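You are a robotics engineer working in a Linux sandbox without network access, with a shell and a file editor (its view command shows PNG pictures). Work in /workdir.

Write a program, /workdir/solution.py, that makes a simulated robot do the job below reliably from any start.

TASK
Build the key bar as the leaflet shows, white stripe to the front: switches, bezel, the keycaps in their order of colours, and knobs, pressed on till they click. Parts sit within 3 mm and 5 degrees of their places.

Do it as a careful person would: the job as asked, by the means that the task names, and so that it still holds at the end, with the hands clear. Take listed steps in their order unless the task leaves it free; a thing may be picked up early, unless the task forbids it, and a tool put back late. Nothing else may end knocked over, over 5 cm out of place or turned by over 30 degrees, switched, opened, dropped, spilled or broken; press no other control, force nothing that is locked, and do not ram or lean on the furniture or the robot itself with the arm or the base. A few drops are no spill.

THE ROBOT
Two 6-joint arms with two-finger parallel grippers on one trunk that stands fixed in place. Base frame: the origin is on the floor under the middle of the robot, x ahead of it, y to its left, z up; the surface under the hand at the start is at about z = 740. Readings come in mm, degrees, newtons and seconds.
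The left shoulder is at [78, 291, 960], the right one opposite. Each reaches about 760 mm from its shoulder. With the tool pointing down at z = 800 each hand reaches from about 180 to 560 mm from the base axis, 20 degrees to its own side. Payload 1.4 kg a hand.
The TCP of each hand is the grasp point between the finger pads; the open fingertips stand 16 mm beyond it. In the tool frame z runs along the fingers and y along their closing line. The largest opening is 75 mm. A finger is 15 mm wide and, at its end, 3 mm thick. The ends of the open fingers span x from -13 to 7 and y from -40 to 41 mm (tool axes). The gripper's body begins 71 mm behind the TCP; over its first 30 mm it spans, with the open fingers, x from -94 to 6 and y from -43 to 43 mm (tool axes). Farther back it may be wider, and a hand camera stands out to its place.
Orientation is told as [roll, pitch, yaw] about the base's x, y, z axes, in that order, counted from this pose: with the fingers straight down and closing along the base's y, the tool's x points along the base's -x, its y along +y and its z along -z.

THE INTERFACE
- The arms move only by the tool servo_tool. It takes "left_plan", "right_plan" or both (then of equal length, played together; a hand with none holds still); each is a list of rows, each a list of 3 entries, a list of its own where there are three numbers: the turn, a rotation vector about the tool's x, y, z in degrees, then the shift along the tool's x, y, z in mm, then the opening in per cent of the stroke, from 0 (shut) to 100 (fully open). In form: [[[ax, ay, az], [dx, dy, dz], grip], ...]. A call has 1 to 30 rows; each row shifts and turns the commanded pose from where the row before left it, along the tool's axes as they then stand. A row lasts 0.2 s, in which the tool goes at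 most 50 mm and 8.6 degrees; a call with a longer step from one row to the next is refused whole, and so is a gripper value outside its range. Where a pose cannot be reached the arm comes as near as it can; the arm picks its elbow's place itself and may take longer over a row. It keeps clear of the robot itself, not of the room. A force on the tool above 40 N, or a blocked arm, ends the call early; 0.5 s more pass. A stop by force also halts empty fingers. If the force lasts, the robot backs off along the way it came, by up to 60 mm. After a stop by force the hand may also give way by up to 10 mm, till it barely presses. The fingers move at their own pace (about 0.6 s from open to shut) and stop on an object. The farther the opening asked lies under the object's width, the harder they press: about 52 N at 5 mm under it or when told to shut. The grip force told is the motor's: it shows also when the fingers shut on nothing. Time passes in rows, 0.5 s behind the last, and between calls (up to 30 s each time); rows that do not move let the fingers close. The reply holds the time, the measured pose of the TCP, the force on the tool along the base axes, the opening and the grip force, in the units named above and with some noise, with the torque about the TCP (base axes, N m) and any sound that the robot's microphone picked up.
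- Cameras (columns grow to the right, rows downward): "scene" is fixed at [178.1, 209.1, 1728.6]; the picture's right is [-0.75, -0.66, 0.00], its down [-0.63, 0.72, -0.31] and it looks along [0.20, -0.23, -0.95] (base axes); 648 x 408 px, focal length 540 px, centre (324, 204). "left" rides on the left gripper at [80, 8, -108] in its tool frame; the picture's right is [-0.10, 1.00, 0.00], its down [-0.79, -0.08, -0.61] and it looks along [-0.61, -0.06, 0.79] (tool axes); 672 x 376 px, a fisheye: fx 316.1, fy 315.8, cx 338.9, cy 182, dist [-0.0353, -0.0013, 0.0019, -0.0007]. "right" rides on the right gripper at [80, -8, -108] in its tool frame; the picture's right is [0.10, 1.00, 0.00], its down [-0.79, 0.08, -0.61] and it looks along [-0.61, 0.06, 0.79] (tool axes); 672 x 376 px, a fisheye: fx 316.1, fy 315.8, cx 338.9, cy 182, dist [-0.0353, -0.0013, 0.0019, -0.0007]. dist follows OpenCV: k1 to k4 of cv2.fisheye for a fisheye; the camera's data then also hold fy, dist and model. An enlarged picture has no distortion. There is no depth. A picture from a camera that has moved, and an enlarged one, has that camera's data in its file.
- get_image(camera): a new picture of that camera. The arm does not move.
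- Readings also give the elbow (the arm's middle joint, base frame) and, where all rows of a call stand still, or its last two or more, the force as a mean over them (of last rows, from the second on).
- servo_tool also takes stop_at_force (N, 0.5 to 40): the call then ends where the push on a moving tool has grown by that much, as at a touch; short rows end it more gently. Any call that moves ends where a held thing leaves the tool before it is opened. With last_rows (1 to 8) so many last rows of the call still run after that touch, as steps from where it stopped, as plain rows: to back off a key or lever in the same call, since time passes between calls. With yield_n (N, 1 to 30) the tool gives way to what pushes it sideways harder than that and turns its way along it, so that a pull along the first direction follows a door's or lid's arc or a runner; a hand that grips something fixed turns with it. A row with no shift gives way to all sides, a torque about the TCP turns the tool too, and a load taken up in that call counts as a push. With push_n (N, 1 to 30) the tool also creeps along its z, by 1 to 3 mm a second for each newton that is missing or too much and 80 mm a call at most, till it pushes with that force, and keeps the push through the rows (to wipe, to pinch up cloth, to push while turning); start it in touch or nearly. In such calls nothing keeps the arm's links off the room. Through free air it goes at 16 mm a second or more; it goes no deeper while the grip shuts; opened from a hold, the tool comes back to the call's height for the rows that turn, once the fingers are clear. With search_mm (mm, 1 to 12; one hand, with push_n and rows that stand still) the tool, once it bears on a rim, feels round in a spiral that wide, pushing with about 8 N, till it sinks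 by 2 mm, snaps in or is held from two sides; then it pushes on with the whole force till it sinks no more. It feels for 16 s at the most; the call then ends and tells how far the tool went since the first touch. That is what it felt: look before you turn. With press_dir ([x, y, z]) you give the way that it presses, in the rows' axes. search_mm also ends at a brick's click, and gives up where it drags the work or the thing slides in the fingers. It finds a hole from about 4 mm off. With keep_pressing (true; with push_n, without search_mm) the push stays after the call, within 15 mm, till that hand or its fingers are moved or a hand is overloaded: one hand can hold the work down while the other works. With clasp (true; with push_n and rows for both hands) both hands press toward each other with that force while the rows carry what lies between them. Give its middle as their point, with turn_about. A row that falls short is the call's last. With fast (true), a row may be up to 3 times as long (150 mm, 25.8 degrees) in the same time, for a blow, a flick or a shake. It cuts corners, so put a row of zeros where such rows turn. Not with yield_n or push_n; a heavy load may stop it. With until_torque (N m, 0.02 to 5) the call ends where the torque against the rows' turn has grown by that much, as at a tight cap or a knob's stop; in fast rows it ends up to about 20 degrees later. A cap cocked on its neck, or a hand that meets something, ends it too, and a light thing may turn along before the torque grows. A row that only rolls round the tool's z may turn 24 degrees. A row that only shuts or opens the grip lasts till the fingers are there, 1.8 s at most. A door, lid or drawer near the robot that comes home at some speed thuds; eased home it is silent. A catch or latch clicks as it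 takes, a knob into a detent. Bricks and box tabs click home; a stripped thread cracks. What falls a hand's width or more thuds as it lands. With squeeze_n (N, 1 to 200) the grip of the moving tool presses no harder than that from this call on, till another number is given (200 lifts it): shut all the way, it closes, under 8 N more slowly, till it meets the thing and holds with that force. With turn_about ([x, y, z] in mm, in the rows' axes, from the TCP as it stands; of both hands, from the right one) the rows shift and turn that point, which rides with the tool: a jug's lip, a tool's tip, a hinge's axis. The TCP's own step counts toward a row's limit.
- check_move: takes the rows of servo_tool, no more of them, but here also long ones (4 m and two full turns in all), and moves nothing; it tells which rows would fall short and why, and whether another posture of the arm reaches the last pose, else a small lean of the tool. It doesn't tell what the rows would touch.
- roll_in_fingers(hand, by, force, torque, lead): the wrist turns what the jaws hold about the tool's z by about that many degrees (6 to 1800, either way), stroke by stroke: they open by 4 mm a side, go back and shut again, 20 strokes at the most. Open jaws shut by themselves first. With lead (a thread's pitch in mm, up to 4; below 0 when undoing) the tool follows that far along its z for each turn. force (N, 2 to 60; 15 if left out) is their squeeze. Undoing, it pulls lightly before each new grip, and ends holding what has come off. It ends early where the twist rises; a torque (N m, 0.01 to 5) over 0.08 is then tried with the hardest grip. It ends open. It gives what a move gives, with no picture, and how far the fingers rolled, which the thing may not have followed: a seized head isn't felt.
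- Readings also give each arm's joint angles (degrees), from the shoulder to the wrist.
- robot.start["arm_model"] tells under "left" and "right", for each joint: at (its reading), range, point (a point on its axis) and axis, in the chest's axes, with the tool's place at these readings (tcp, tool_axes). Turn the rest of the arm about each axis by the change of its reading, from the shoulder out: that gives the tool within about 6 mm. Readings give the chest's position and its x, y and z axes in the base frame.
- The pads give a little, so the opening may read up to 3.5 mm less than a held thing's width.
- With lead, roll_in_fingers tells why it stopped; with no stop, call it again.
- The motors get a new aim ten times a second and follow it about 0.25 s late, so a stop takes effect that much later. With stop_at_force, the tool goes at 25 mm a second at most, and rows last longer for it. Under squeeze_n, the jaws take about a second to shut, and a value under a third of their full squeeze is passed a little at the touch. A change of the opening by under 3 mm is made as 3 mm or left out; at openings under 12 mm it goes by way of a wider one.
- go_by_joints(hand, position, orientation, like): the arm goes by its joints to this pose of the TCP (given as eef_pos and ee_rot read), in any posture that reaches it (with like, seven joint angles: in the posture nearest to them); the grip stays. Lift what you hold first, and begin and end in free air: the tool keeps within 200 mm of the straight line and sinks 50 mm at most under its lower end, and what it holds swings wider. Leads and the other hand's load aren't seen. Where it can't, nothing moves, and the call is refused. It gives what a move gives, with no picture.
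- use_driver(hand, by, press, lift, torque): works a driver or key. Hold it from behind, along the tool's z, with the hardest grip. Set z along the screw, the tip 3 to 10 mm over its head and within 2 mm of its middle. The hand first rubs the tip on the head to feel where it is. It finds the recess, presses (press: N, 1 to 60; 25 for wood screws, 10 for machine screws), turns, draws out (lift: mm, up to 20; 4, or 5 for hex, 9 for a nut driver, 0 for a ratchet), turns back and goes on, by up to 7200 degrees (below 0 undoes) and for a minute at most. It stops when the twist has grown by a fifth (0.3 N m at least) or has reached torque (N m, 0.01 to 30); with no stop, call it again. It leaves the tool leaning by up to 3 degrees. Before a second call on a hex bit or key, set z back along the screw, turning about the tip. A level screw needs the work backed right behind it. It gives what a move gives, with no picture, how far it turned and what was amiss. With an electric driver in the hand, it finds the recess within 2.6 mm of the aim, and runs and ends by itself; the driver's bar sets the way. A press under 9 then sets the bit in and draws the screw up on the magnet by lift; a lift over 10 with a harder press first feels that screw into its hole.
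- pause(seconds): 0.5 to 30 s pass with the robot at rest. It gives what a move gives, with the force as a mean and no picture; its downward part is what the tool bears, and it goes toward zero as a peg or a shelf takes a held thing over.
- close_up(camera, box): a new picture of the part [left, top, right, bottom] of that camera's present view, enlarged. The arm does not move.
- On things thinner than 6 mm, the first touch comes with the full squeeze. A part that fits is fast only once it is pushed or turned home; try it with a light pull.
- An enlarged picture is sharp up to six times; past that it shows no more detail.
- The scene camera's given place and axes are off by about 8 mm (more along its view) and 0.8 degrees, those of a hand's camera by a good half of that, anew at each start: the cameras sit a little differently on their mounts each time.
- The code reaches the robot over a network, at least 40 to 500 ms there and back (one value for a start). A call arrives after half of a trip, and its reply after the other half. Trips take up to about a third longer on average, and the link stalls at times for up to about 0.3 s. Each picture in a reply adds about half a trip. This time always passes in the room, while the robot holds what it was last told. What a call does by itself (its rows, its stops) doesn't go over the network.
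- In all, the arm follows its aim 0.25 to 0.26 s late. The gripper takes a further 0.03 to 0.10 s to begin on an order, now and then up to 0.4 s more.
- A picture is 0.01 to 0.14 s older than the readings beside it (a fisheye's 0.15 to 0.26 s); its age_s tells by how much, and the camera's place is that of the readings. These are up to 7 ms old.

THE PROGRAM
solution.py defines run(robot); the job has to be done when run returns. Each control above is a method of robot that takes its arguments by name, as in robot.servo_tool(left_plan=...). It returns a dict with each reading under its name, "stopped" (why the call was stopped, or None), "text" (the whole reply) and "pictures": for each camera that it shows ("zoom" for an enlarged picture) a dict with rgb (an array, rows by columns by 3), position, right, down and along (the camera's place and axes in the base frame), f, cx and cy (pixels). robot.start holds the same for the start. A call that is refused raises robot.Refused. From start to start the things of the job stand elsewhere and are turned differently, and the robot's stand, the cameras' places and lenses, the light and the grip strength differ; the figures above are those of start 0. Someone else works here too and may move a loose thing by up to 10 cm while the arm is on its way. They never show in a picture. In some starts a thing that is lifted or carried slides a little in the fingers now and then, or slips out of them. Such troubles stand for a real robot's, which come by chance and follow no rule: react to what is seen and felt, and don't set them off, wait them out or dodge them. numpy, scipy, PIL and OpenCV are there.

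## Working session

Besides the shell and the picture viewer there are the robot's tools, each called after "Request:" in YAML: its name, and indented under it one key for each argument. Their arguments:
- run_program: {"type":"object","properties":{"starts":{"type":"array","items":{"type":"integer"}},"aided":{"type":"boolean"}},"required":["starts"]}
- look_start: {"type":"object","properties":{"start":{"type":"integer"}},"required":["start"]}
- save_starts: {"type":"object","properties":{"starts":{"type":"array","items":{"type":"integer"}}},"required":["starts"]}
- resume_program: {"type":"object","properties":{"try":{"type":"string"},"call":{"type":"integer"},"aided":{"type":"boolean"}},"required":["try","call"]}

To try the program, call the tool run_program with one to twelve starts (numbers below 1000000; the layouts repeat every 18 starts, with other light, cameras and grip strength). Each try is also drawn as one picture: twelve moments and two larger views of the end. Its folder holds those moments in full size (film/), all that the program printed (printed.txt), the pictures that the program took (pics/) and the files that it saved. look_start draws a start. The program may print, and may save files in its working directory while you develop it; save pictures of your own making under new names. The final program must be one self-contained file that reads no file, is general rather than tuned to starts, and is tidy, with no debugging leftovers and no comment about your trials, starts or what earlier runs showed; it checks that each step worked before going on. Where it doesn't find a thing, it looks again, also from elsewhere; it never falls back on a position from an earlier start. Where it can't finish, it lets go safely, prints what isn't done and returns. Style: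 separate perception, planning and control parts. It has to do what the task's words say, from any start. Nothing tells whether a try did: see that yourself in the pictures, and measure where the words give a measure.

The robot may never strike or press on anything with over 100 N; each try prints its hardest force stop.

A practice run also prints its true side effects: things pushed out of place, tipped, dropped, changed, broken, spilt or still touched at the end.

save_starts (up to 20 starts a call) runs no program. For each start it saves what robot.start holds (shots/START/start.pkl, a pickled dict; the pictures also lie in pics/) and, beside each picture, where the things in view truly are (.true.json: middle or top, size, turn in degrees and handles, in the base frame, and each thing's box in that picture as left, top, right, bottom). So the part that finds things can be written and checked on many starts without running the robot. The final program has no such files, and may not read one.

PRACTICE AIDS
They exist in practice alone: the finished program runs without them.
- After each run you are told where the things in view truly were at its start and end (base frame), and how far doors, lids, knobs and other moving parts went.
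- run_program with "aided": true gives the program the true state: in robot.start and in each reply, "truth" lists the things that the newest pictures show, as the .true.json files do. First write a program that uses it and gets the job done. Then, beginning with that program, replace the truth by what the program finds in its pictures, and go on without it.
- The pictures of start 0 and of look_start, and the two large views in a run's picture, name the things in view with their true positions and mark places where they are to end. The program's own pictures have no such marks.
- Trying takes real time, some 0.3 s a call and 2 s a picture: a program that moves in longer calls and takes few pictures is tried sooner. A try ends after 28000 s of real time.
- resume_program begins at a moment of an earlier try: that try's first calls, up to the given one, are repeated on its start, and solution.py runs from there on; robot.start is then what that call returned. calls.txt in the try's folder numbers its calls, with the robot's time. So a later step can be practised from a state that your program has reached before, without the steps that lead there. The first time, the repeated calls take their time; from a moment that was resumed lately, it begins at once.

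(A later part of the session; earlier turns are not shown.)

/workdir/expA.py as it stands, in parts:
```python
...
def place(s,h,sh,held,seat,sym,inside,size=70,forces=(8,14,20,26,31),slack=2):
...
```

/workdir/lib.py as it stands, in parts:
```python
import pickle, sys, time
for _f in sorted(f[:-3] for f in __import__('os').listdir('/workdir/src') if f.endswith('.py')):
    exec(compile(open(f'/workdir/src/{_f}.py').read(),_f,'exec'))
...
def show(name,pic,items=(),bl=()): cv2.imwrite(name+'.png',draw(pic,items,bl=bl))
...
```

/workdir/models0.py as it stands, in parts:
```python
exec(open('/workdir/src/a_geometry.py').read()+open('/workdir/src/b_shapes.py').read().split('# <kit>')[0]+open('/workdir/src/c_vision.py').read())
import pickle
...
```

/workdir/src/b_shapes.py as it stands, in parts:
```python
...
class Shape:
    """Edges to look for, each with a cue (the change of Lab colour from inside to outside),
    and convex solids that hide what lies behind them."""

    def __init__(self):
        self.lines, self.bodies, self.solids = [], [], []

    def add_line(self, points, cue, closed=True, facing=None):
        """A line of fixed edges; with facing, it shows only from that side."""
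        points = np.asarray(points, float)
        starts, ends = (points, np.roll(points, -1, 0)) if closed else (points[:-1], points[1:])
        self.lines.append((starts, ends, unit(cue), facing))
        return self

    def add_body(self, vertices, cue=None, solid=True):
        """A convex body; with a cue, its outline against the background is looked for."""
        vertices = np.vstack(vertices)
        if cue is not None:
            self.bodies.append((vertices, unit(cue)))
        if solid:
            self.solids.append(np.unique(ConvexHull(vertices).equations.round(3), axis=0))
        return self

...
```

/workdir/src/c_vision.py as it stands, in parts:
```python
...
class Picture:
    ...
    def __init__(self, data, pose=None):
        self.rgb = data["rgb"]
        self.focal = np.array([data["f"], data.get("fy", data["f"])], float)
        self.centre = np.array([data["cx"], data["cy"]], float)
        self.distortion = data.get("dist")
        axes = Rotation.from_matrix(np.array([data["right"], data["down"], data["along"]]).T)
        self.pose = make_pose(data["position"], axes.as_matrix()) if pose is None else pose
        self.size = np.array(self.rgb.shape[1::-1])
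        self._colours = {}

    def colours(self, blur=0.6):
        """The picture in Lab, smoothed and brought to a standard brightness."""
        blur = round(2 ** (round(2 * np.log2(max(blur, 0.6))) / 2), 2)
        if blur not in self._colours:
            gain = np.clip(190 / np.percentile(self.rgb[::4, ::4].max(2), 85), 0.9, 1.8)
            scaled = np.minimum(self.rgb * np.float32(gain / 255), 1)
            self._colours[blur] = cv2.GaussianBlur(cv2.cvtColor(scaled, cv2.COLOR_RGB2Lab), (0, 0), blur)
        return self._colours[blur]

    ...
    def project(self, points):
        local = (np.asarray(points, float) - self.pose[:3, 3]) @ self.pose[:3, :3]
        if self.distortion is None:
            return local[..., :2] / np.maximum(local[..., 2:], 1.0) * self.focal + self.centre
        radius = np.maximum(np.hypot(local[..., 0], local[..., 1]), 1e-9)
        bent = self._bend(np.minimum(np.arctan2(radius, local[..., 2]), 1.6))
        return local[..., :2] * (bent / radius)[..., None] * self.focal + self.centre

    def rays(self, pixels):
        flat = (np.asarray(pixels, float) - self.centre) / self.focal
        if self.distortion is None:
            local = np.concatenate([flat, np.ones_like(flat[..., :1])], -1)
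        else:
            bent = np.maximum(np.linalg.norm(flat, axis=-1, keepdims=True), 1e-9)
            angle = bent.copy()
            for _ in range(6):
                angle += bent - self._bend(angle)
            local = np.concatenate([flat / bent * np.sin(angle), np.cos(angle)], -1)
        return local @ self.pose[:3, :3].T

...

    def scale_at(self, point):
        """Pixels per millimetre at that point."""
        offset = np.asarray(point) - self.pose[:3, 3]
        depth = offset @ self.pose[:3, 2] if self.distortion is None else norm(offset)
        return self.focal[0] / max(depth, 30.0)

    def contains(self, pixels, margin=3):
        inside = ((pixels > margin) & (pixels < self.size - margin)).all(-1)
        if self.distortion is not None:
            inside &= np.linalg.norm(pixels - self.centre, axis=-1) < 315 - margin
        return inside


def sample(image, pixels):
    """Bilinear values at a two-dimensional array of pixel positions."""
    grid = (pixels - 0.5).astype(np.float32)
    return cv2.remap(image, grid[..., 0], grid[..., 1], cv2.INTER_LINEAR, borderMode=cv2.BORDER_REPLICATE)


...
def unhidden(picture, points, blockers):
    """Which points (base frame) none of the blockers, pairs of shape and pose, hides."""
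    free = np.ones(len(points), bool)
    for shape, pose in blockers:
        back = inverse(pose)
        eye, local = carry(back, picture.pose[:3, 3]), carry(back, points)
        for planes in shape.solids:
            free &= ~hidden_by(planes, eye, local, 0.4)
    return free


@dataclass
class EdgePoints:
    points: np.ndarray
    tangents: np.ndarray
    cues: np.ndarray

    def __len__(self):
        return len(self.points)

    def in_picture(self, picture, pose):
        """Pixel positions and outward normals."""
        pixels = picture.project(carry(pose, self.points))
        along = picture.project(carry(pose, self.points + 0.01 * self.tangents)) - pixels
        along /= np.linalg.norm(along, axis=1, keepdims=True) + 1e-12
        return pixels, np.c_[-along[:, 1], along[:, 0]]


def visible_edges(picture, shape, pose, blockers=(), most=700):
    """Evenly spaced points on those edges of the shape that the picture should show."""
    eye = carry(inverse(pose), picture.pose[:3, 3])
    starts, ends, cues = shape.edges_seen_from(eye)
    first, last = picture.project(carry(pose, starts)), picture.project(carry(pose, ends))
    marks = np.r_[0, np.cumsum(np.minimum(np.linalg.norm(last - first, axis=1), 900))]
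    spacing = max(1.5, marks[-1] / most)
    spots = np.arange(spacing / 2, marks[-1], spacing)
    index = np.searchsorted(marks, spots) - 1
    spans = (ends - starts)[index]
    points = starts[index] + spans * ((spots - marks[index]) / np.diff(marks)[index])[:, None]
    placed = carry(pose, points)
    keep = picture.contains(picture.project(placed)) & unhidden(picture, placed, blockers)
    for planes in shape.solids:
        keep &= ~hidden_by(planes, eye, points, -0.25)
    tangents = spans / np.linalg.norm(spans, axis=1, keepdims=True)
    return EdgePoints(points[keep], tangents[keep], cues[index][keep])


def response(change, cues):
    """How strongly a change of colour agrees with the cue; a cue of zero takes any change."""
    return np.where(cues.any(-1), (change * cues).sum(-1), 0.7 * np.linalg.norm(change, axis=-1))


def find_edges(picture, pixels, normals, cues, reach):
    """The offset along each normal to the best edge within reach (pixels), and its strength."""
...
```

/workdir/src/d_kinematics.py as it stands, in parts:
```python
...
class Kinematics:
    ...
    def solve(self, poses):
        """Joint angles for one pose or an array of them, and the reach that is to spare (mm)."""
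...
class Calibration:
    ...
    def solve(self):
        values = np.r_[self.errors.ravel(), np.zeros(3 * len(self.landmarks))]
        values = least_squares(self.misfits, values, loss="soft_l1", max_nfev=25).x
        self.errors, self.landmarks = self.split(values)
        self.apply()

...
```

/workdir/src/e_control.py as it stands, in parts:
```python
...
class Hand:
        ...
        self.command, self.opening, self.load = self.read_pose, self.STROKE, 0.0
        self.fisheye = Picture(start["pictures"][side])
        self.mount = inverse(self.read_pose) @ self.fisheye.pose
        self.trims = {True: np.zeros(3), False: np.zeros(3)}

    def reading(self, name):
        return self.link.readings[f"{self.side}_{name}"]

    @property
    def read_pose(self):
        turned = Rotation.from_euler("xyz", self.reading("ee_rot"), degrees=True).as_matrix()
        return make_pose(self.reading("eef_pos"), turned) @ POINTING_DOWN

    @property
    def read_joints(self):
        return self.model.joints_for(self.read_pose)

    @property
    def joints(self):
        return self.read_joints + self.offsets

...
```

View /workdir/view/a.png

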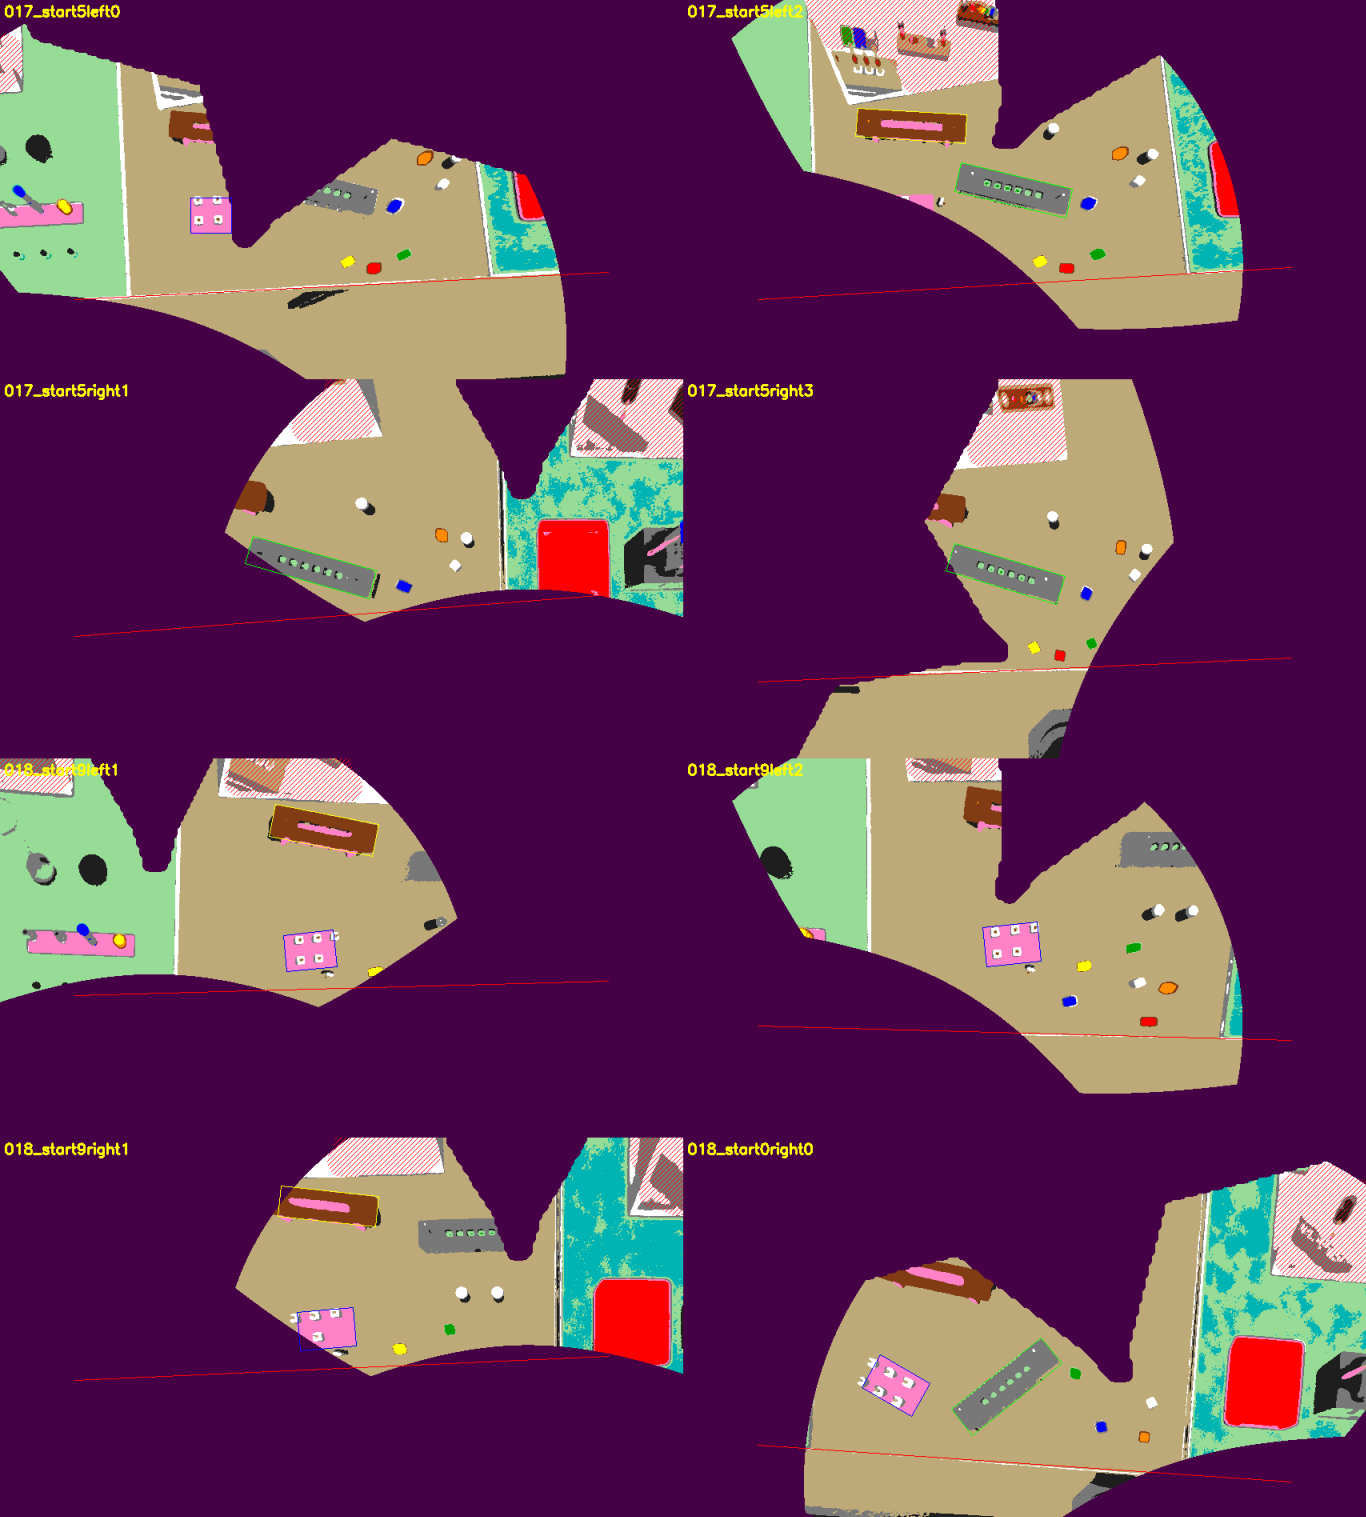

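```bash
cd /workdir && cp -r src src_ctx3 && cp lib.py lib_ctx3.py && sed -i 's#/workdir/src#/workdir/src_ctx3#g' lib_ctx3.py && rm src/*.py && cat > src/a_geometry.py <<'EOF'
"""Builds the key bar: six switches, the bezel, six keycaps in their order of colours, and two knobs.

Perception finds the parts by their colour and fits their known edges to the hand cameras' pictures.
Planning chooses where the case is to lie, and for each part a hand, a grip and, if need be, a place
to set it down and take it anew. Control lands each part on its seat by sight and presses it home.
"""
from dataclasses import dataclass, field

import cv2
import numpy as np
from scipy.optimize import least_squares
from scipy.spatial import ConvexHull
from scipy.spatial.transform import Rotation


class Setback(Exception):
    """A step did not work; it may be tried again."""


class Bump(Setback):
    """The arm was stopped by force."""


# ======================================================================================
# Geometry (mm and degrees; a pose is a 4 x 4 matrix)
# ======================================================================================

UP = np.array([0.0, 0.0, 1.0])
POINTING_DOWN = np.diag([-1.0, 1.0, -1.0, 1.0])


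def norm(vector):
    return float(np.linalg.norm(vector))


def unit(vector):
    return np.asarray(vector, float) / max(norm(vector), 1e-12)


def wrapped(angle, period=360.0):
    return (angle + period / 2) % period - period / 2


def bearing(vector):
    return float(np.degrees(np.arctan2(vector[1], vector[0])))


def rotation(vector):
    """The rotation matrix of a rotation vector."""
    return cv2.Rodrigues(np.radians(np.asarray(vector, float)))[0]


def rotation_vector(matrix):
    return Rotation.from_matrix(matrix[..., :3, :3]).as_rotvec(degrees=True)


def from_axes(axes):
    """The rotation matrix nearest to these three axes."""
    return Rotation.from_matrix(np.array(axes, float).T).as_matrix()


def make_pose(position=(0, 0, 0), turned=(0, 0, 0)):
    """A pose from a position and a rotation vector or matrix."""
    pose = np.eye(4)
    pose[:3, :3] = turned if np.ndim(turned) == 2 else rotation(turned)
    pose[:3, 3] = position
    return pose


def shift(x=0.0, y=0.0, z=0.0):
    return make_pose((x, y, z))


def turn(x=0.0, y=0.0, z=0.0):
    return make_pose(turned=(x, y, z))


def inverse(pose):
    return make_pose(-pose[:3, :3].T @ pose[:3, 3], pose[:3, :3].T)


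def carry(pose, points):
    """Points of the pose's own frame, told in the outer frame."""
    return np.asarray(points, float) @ pose[:3, :3].T + pose[:3, 3]


def carry_each(poses, points):
    """The same for an array of poses: one row of points for each."""
    return points @ poses[:, :3, :3].transpose(0, 2, 1) + poses[:, None, :3, 3]


def own_step(first, second):
    """Shift and turn from the first pose to the second, in the first one's axes."""
    step = inverse(first) @ second
    return np.r_[step[:3, 3], rotation_vector(step)]


def outer_step(first, second):
    """Shift and turn from the first pose to the second, in the outer axes."""
    turned = second[..., :3, :3] @ np.swapaxes(first[..., :3, :3], -1, -2)
    return np.concatenate([second[..., :3, 3] - first[..., :3, 3], rotation_vector(turned)], -1)


def moved(pose, step):
    """The pose after a step in the outer axes."""
    return make_pose(pose[:3, 3] + step[:3], rotation(step[3:]) @ pose[:3, :3])


def heading(pose):
    return bearing(pose[:3, 0])


def tilt_of(pose):
    return float(np.degrees(np.arccos(np.clip(pose[2, 2], -1, 1))))


def levelled(pose):
    return make_pose(pose[:3, 3], (0, 0, heading(pose)))


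def rectangle(length, width, z, x=0.0):
    return np.array([(x + a * length / 2, b * width / 2, z) for a, b in ((-1, -1), (1, -1), (1, 1), (-1, 1))])


def circle(radius, z, x=0.0, count=20):
    angles = np.arange(count) * 2 * np.pi / count
    return np.c_[x + radius * np.cos(angles), radius * np.sin(angles), np.full(count, z)]


def rounded_square(width, radius, z):
    angles = np.radians([quarter + angle for quarter in (0, 90, 180, 270) for angle in (0.01, 30, 60, 89.99)])
    arcs = np.c_[np.cos(angles), np.sin(angles)]
    return np.c_[np.sign(arcs) * (width / 2 - radius) + radius * arcs, np.full(len(arcs), z)]


def lattice(*lines):
    """All points whose coordinates come from these lists."""
    return np.stack(np.meshgrid(*lines, indexing="ij"), -1).reshape(-1, len(lines)).astype(float)
EOF
cat > src/b_kit.py <<'EOF'
# ======================================================================================
# The kit: the parts' shapes, grips and seats, and the gripper's shape
# ======================================================================================

TABLE, HOLDER = 740.0, 752.6
BAR_LENGTH, BAR_WIDTH, CASE_HEIGHT = 204.0, 48.0, 20.0
SOCKETS = (np.arange(6) - 2.5) * 19.05
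SHAFTS = (-80.0, 80.0)
STRIPE_TO_FRONT = -90.0
ANY_CHANGE = (0, 0, 0)
CAP_CUES = dict(red=(0.1, -1, -0.4), orange=(0, -0.7, -0.7), yellow=(-0.1, 0, -1),
                green=(0.1, 1, -0.3), blue=(0.1, -0.2, 1), white=(-0.35, 0.3, 1))


class Shape:
    """Edges to look for, each with a cue (the change of Lab colour from inside to outside),
    and convex solids that hide what lies behind them."""

    def __init__(self):
        self.lines, self.outlined, self.solids = [], [], []

    def add_line(self, points, cue, closed=True, facing=None):
        """A line of fixed edges; with facing, it shows only from that side."""
        points = np.asarray(points, float)
        starts, ends = (points, np.roll(points, -1, 0)) if closed else (points[:-1], points[1:])
        self.lines.append((starts, ends, unit(cue), facing))
        return self

    def add_body(self, vertices, cue=None, solid=True):
        """A convex body; with a cue, its outline against the background is looked for."""
        vertices = np.vstack(vertices)
        if cue is not None:
            self.outlined.append((vertices, unit(cue)))
        if solid:
            self.solids.append((vertices, np.unique(ConvexHull(vertices).equations.round(3), axis=0)))
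        return self

    def add_shape(self, other, pose):
        axes = pose[:3, :3]
        self.lines += [(carry(pose, starts), carry(pose, ends), cue, None if facing is None else axes @ facing)
                       for starts, ends, cue, facing in other.lines]
        self.outlined += [(carry(pose, vertices), cue) for vertices, cue in other.outlined]
        self.solids += [(carry(pose, vertices), planes @ inverse(pose)) for vertices, planes in other.solids]
        return self

    @property
    def corners(self):
        return np.vstack([vertices for vertices, _ in self.solids])

    @property
    def middle(self):
        return (self.corners.min(0) + self.corners.max(0)) / 2

    def edges_seen_from(self, eye):
        edges = [(starts, ends, cue) for starts, ends, cue, facing in self.lines
                 if facing is None or (eye - starts[0]) @ facing > 0]
        for vertices, cue in self.outlined:
            along = unit(vertices.mean(0) - eye)
            right = unit(np.cross(along, np.eye(3)[np.argmin(np.abs(along))]))
            local = (vertices - eye) @ np.array([right, np.cross(along, right), along]).T
            flat = (1000 * local[:, :2] / np.maximum(local[:, 2:], 1.0)).astype(np.float32)
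            outline = vertices[cv2.convexHull(flat, clockwise=True, returnPoints=False)[:, 0]]
            edges.append((outline, np.roll(outline, -1, 0), cue))
        return (np.vstack([starts for starts, _, _ in edges]), np.vstack([ends for _, ends, _ in edges]),
                np.vstack([np.tile(cue, (len(starts), 1)) for starts, _, cue in edges]))


def case_shape():
    """Origin: the middle of the top; the stripe is on the side at -y."""
    shape = Shape().add_line(rectangle(BAR_LENGTH, BAR_WIDTH, 0), (0, 0, 1))
    shape.add_body([rectangle(BAR_LENGTH, BAR_WIDTH, z) for z in (-CASE_HEIGHT, 0)])
    for x in SOCKETS:
        shape.add_line(rectangle(14.33, 14.33, 0, x), (0.7, 0.6, -0.4))
    for x in SHAFTS:
        shape.add_body([circle(2.96, 0, x), circle(2.96, 16.2, x), circle(2.16, 17, x)], ANY_CHANGE)
    return shape


def bezel_shape():
    """Origin: the middle of the underside."""
    faces = (0, 5.3)
    shape = Shape().add_body([rectangle(BAR_LENGTH, BAR_WIDTH, z) for z in faces], (0.3, -1, -0.2), solid=False)
    shape.add_line(rectangle(117.2, 20.5, 5.3), ANY_CHANGE)
    for x in SHAFTS:
        shape.add_line(circle(3.4, 6, x), (0.8, 0.3, 0.4))
    for side in (-1, 1):
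        shape.add_body([rectangle(43.4, BAR_WIDTH, z, side * 80.3) for z in faces])
        shape.add_body([rectangle(BAR_LENGTH, 13.75, z) + (0, side * 17.125, 0) for z in faces])
    return shape


def switch_shape(sunk):
    """Origin: under the middle of the flange. Sunk in a tray or socket, its base does not show."""
    housing = ((14.55, 0.86, 1.7), (14.55, 0.86, 5.8), (14.15, 0.66, 6.28), (13.15, 0.26, 6.48))
    base = ((12.6, 0.8, -4.6), (13.8, 0.8, -3.6), (13.8, 0.8, 0.3))
    shape = Shape().add_body([rounded_square(*level) for level in housing], (-0.7, 0.4, 0.5) if sunk else ANY_CHANGE)
    shape.add_body([rectangle(15.55, 15.55, z) for z in (0.3, 1.7)], (1, 0, 0))
    shape.add_line(rectangle(6.45, 6.45, 6.58), (0.7, -0.5, -0.5), facing=UP)
    shape.add_body([rectangle(*arm, z) for arm in ((4, 1.2), (1.2, 4)) for z in (6.48, 10)])
    return shape if sunk else shape.add_body([rounded_square(*level) for level in base], (1, 0, 0))


def cap_shape(cue):
    """Origin: the middle of the underside."""
    levels = ((18.12, 1.48, 0), (17.92, 1.48, 5.14), (17.15, 1.44, 9.25), (15.7, 1.41, 12.34), (14.16, 1.0, 13.21))
    return Shape().add_body([rounded_square(*level) for level in levels], cue)


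def knob_shape():
    """Origin: the middle of the underside."""
    shape = Shape().add_body([circle(10.93, z, count=40) for z in (0, 15.9)], (1, 0, 0.3))
    return shape.add_line(circle(10.4, 16.4, count=40), (-1, 0, 0), facing=UP)


def gripper_shape(width):
    """In the tool's frame, with the fingers that far apart."""
    outline = [(-36.1, 0, -20), (-4, 0, 16), (7, 0, 16), (7, 2.4, 16.25), (7, 3, 15), (7, 7.65, -11), (7, 15.6, -30)]
    waist = [(7, 0, -11), (7, 7.65, -11), (-28, 0, -11), (-28, 7.65, -11)]
    tip = [(-4, 0, 16), (7, 0, 16), (7, 3, 16), (-4, 3, 16)]
    root = [(7, 0, -56), (7, 27, -56), (-85, 0, -45), (-85, 27, -56)]
    shape = Shape().add_body([rectangle(105, 150, z, -45) for z in (-56, -140)])
    for side in (-1, 1):
        edge, lower, upper = ((np.array(points) + (0, width / 2, 0)) * (1, side, 1)
                              for points in (outline, tip + waist, waist + root))
        shape.add_line(edge[::-side], (1, 0, 0), closed=False).add_body([lower]).add_body([upper])
    return shape


def gripper_points(width):
    """Points on those parts of the fingers, the body and the camera that could touch something first."""
    depths = np.array([16, 12, 8, 3, -3, -11, -20, -30])
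    backs, thicknesses = -4 - (16 - depths) * 0.89, np.interp(-depths, (-16, 11, 30), (3, 7.65, 15.6))
    finger = np.vstack([lattice(np.linspace(back, 7, 3), (width / 2, width / 2 + thickness), [depth])
                        for depth, back, thickness in zip(depths, backs, thicknesses)])
    body = lattice((-94, -75, -55), np.linspace(-45, 45, 7), [-65])
    camera = lattice((75, 88, 101), (-22, -8, 8, 22), (-104, -132))
    return np.vstack([finger, finger * (1, -1, 1), body, camera])


@dataclass
class Hold:
    """A pair of faces to grip: where along x, at which turns about z, how wide, and between which heights.
    A final hold also serves to put the part in its place."""
    x: float
    turns: tuple
    width: float
    heights: tuple
    final: bool = True


@dataclass(eq=False)
class Kind:
    """A kind of part.

    It looks the same after each period of a turn about z, and can also lie tipped by the given angles.
    Over its seat it comes to rest at `perch` if it misses, is safely in at `entry`, and waits to be
    pressed home at `proud`.
    """
    name: str
    shape: Shape
    period: float
    holds: list
    tipped: tuple = ()
    perch: float = 0.0
    entry: float = 0.0
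    proud: float = 0.0
    sunk: Shape = None

    @property
    def long(self):
        return self.period == 180

    def shape_on(self, support):
        return self.sunk if self.sunk and support > TABLE + 1 else self.shape


QUARTERS = (0, 90, 180, 270)
CASE = Kind("case", case_shape(), 180,
            [Hold(x, (0, 180), BAR_WIDTH, (-14, 0), x == 0) for x in (0, -25, 25)]
            + [Hold(x, (90, 270), 6, (3, 16), False) for x in SHAFTS])
BEZEL = Kind("bezel", bezel_shape(), 180,
             [Hold(0, (0, 180), BAR_WIDTH, (1.5, 6))] + [Hold(x, (90, 270), 43.4, (0.8, 6), False) for x in (-80.3, 80.3)],
             perch=17, entry=14)
SWITCH = Kind("switch", switch_shape(False), 90, [Hold(0, QUARTERS, 14.55, (2.8, 6.5))], (78, 97, 143),
              perch=5, entry=1.3, proud=1.3, sunk=switch_shape(True))
KNOB = Kind("knob", knob_shape(), 15, [Hold(0, tuple(range(0, 360, 15)), 21.8, (5, 15))], (90, 180),
            perch=10.3, entry=7, proud=1.5)
CAPS = {colour: Kind(f"{colour} keycap", cap_shape(cue), 90, [Hold(0, QUARTERS, 18, (2.5, 8))], (95, 180),
                     perch=3.9, entry=1.3, proud=1.3) for colour, cue in CAP_CUES.items()}


@dataclass(eq=False)
class Seat:
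    """The place of one part, in the case's frame."""
    kind: Kind
    pose: np.ndarray


# The leaflet's steps; with the stripe to the front, the keycaps run from left to right.
SEATS = ([Seat(SWITCH, shift(x)) for x in SOCKETS] + [Seat(BEZEL, shift())]
         + [Seat(cap, shift(x, 0, 6.6)) for cap, x in zip(CAPS.values(), SOCKETS)]
         + [Seat(KNOB, shift(x, 0, 6.7)) for x in SHAFTS])


def bar_shape(seats):
    """The case with parts on these seats."""
    shape = Shape().add_shape(CASE.shape, shift())
    for seat in seats:
        shape.add_shape(seat.kind.sunk or seat.kind.shape, seat.pose)
    return shape
EOF
python3 - <<'EOF'
src=open('/workdir/src_ctx3/c_vision.py').read().lstrip('\n')
head=src[:src.index('@dataclass\nclass Fit:')]
head=head.replace('''        axes = Rotation.from_matrix(np.array([data["right"], data["down"], data["along"]]).T)
        self.pose = make_pose(data["position"], axes.as_matrix()) if pose is None else pose
''','''        axes = from_axes([data["right"], data["down"], data["along"]])
        self.pose = make_pose(data["position"], axes) if pose is None else pose
''')
head=head.replace('for planes in shape.solids','for _, planes in shape.solids')
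a=head.index('    def rays(self'); b=head.index('    def scale_at')
head=head[:a]+head[b:]
head=head.replace('''    def colours(self, blur''','''    @property
    def eye(self):
        return self.pose[:3, 3]

    def colours(self, blur''').replace('picture.pose[:3, 3]','picture.eye').replace('np.asarray(points, float) - self.pose[:3, 3]','np.asarray(points, float) - self.eye').replace('np.asarray(point) - self.pose[:3, 3]','np.asarray(point) - self.eye')
tail='''@dataclass
class Fit:
    """A fitted pose, the share of the expected edges that were found, their length in mm,
    and the information matrix of a step in the base axes."""
    pose: np.ndarray
    support: float = 0.0
    length: float = 0.0
    information: np.ndarray = None

    @property
    def merit(self):
        return self.support * self.length ** 0.5


def prior_of(shifts, turns, axes=np.eye(3)):
    """The information matrix of a guess that may be this far off along and about the axes."""
    both = np.kron(np.eye(2), axes[:3, :3])
    return both @ np.diag(1 / np.r_[shifts, turns] ** 2) @ both.T


WEAKEST_EDGE = 1.5


def fit_shape(picture, shape, guess, prior, blockers=(), reach=2.0, start=None):
    """Moves the shape till its edges lie on the picture's, which are first sought within reach (mm)."""
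    pose = guess if start is None else start
    scale = picture.scale_at(pose[:3, 3])
    ranges = [max(reach * scale, 3.0)]
    while ranges[-1] > 3.0:
        ranges.append(max(ranges[-1] * 0.6, 3.0))
    for pixels_off in ranges + [3.0]:
        edges = visible_edges(picture, shape, pose, blockers)
        if len(edges) < 12:
            return Fit(pose)
        pixels, normals = edges.in_picture(picture, pose)
        offsets, strength = find_edges(picture, pixels, normals, edges.cues, pixels_off)
        found = pixels + offsets[:, None] * normals
        trust = np.clip(strength / WEAKEST_EDGE - 1, 0, 1) * 12 / len(edges) / (pixels_off / 10) ** 2
        for width in (0.6, 0.4, 0.25, 0.2):
            points = carry(pose, edges.points)
            errors = ((picture.project(points + 0.01 * np.eye(4, 3)[:, None]) - found) * normals).sum(2)
            error, gradient = errors[3], (errors[:3] - errors[3]).T / 0.01
            slopes = np.c_[gradient, np.radians(np.cross(points - pose[:3, 3], gradient))].T
            weighted = slopes * (trust / (1 + (error / (width * pixels_off)) ** 2))
            information = weighted @ slopes.T + prior
            pose = moved(pose, -np.linalg.solve(information, weighted @ error + prior @ outer_step(guess, pose)))
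    agrees = (np.abs(error) < max(1.0, 0.2 * scale)) & (strength > WEAKEST_EDGE)
    gaps = np.linalg.norm(np.diff(edges.points, axis=0), axis=1)
    return Fit(pose, float(agrees.mean()), float(agrees.sum() * np.median(gaps)), information)


def promising_starts(picture, shape, guesses, blockers, radius, count):
    """The best few pairs of a guess and a level shift of it, and the step between the shifts tried."""
    scale = picture.scale_at(guesses[0][:3, 3])
    step = max(radius / 7, 1.5 / scale)
    line = np.arange(-np.round(radius / step), np.round(radius / step) + 1) * step
    shifts = lattice(line, line, [0])
    image = picture.colours(0.5 * step * scale)
    ranked = []
    for guess in guesses:
        edges = visible_edges(picture, shape, guess, blockers, most=220)
        if len(edges) < 8:
            continue
        across = edges.in_picture(picture, guess)[1] * max(0.7 * step * scale, 1.0)
        pixels = picture.project(carry(guess, edges.points)[None] + shifts[:, None])
        change = sample(image, pixels + across) - sample(image, pixels - across)
        scores = (np.tanh(response(change, edges.cues[None]) / 8) * picture.contains(pixels)).mean(1)
        ranked += [(scores[i], guess, shift(*shifts[i]) @ guess) for i in np.argsort(-scores)[:25]]
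    chosen = []
    for _, guess, start in sorted(ranked, key=lambda entry: -entry[0]):
        steps = [outer_step(start, other) for _, other in chosen]
        if all(norm(apart[:3]) > 2.5 * step or norm(apart[3:]) > 16 for apart in steps):
            chosen.append((guess, start))
        if len(chosen) == count:
            break
    return chosen, step


def search_shape(picture, shape, guesses, prior, blockers=(), radius=8.0, count=3):
    """Fits the shape from the most promising poses round the guesses and keeps the best fit."""
    starts, step = promising_starts(picture, shape, guesses, blockers, radius, count)
    fits = [fit_shape(picture, shape, guess, prior, blockers, max(1.0, 1.5 * step), start) for guess, start in starts]
    return max(fits, key=lambda fit: fit.merit, default=Fit(guesses[0]))


def swivelled(pose, angles):
    """The pose turned about the vertical by each of the angles."""
    return [moved(pose, np.array([0, 0, 0, 0, 0, angle])) for angle in angles]
'''
open('/workdir/src/c_vision.py','w').write(head+tail)
EOF
sed -n 1,30p src/c_vision.py
```

```text
# ======================================================================================
# Perception: pictures, and fitting a shape's edges to them
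# ======================================================================================

class Picture:
    """One picture with its camera; `pose` is the camera's place in the base frame."""

    def __init__(self, data, pose=None):
        self.rgb = data["rgb"]
        self.focal = np.array([data["f"], data.get("fy", data["f"])], float)
        self.centre = np.array([data["cx"], data["cy"]], float)
        self.distortion = data.get("dist")
        axes = from_axes([data["right"], data["down"], data["along"]])
        self.pose = make_pose(data["position"], axes) if pose is None else pose
        self.size = np.array(self.rgb.shape[1::-1])
        self._colours = {}

    @property
    def eye(self):
        return self.pose[:3, 3]

    def colours(self, blur=0.6):
        """The picture in Lab, smoothed and brought to a standard brightness."""
        blur = round(2 ** (round(2 * np.log2(max(blur, 0.6))) / 2), 2)
        if blur not in self._colours:
            gain = np.clip(190 / np.percentile(self.rgb[::4, ::4].max(2), 85), 0.9, 1.8)
            scaled = np.minimum(self.rgb * np.float32(gain / 255), 1)
            self._colours[blur] = cv2.GaussianBlur(cv2.cvtColor(scaled, cv2.COLOR_RGB2Lab), (0, 0), blur)
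        return self._colours[blur]
```

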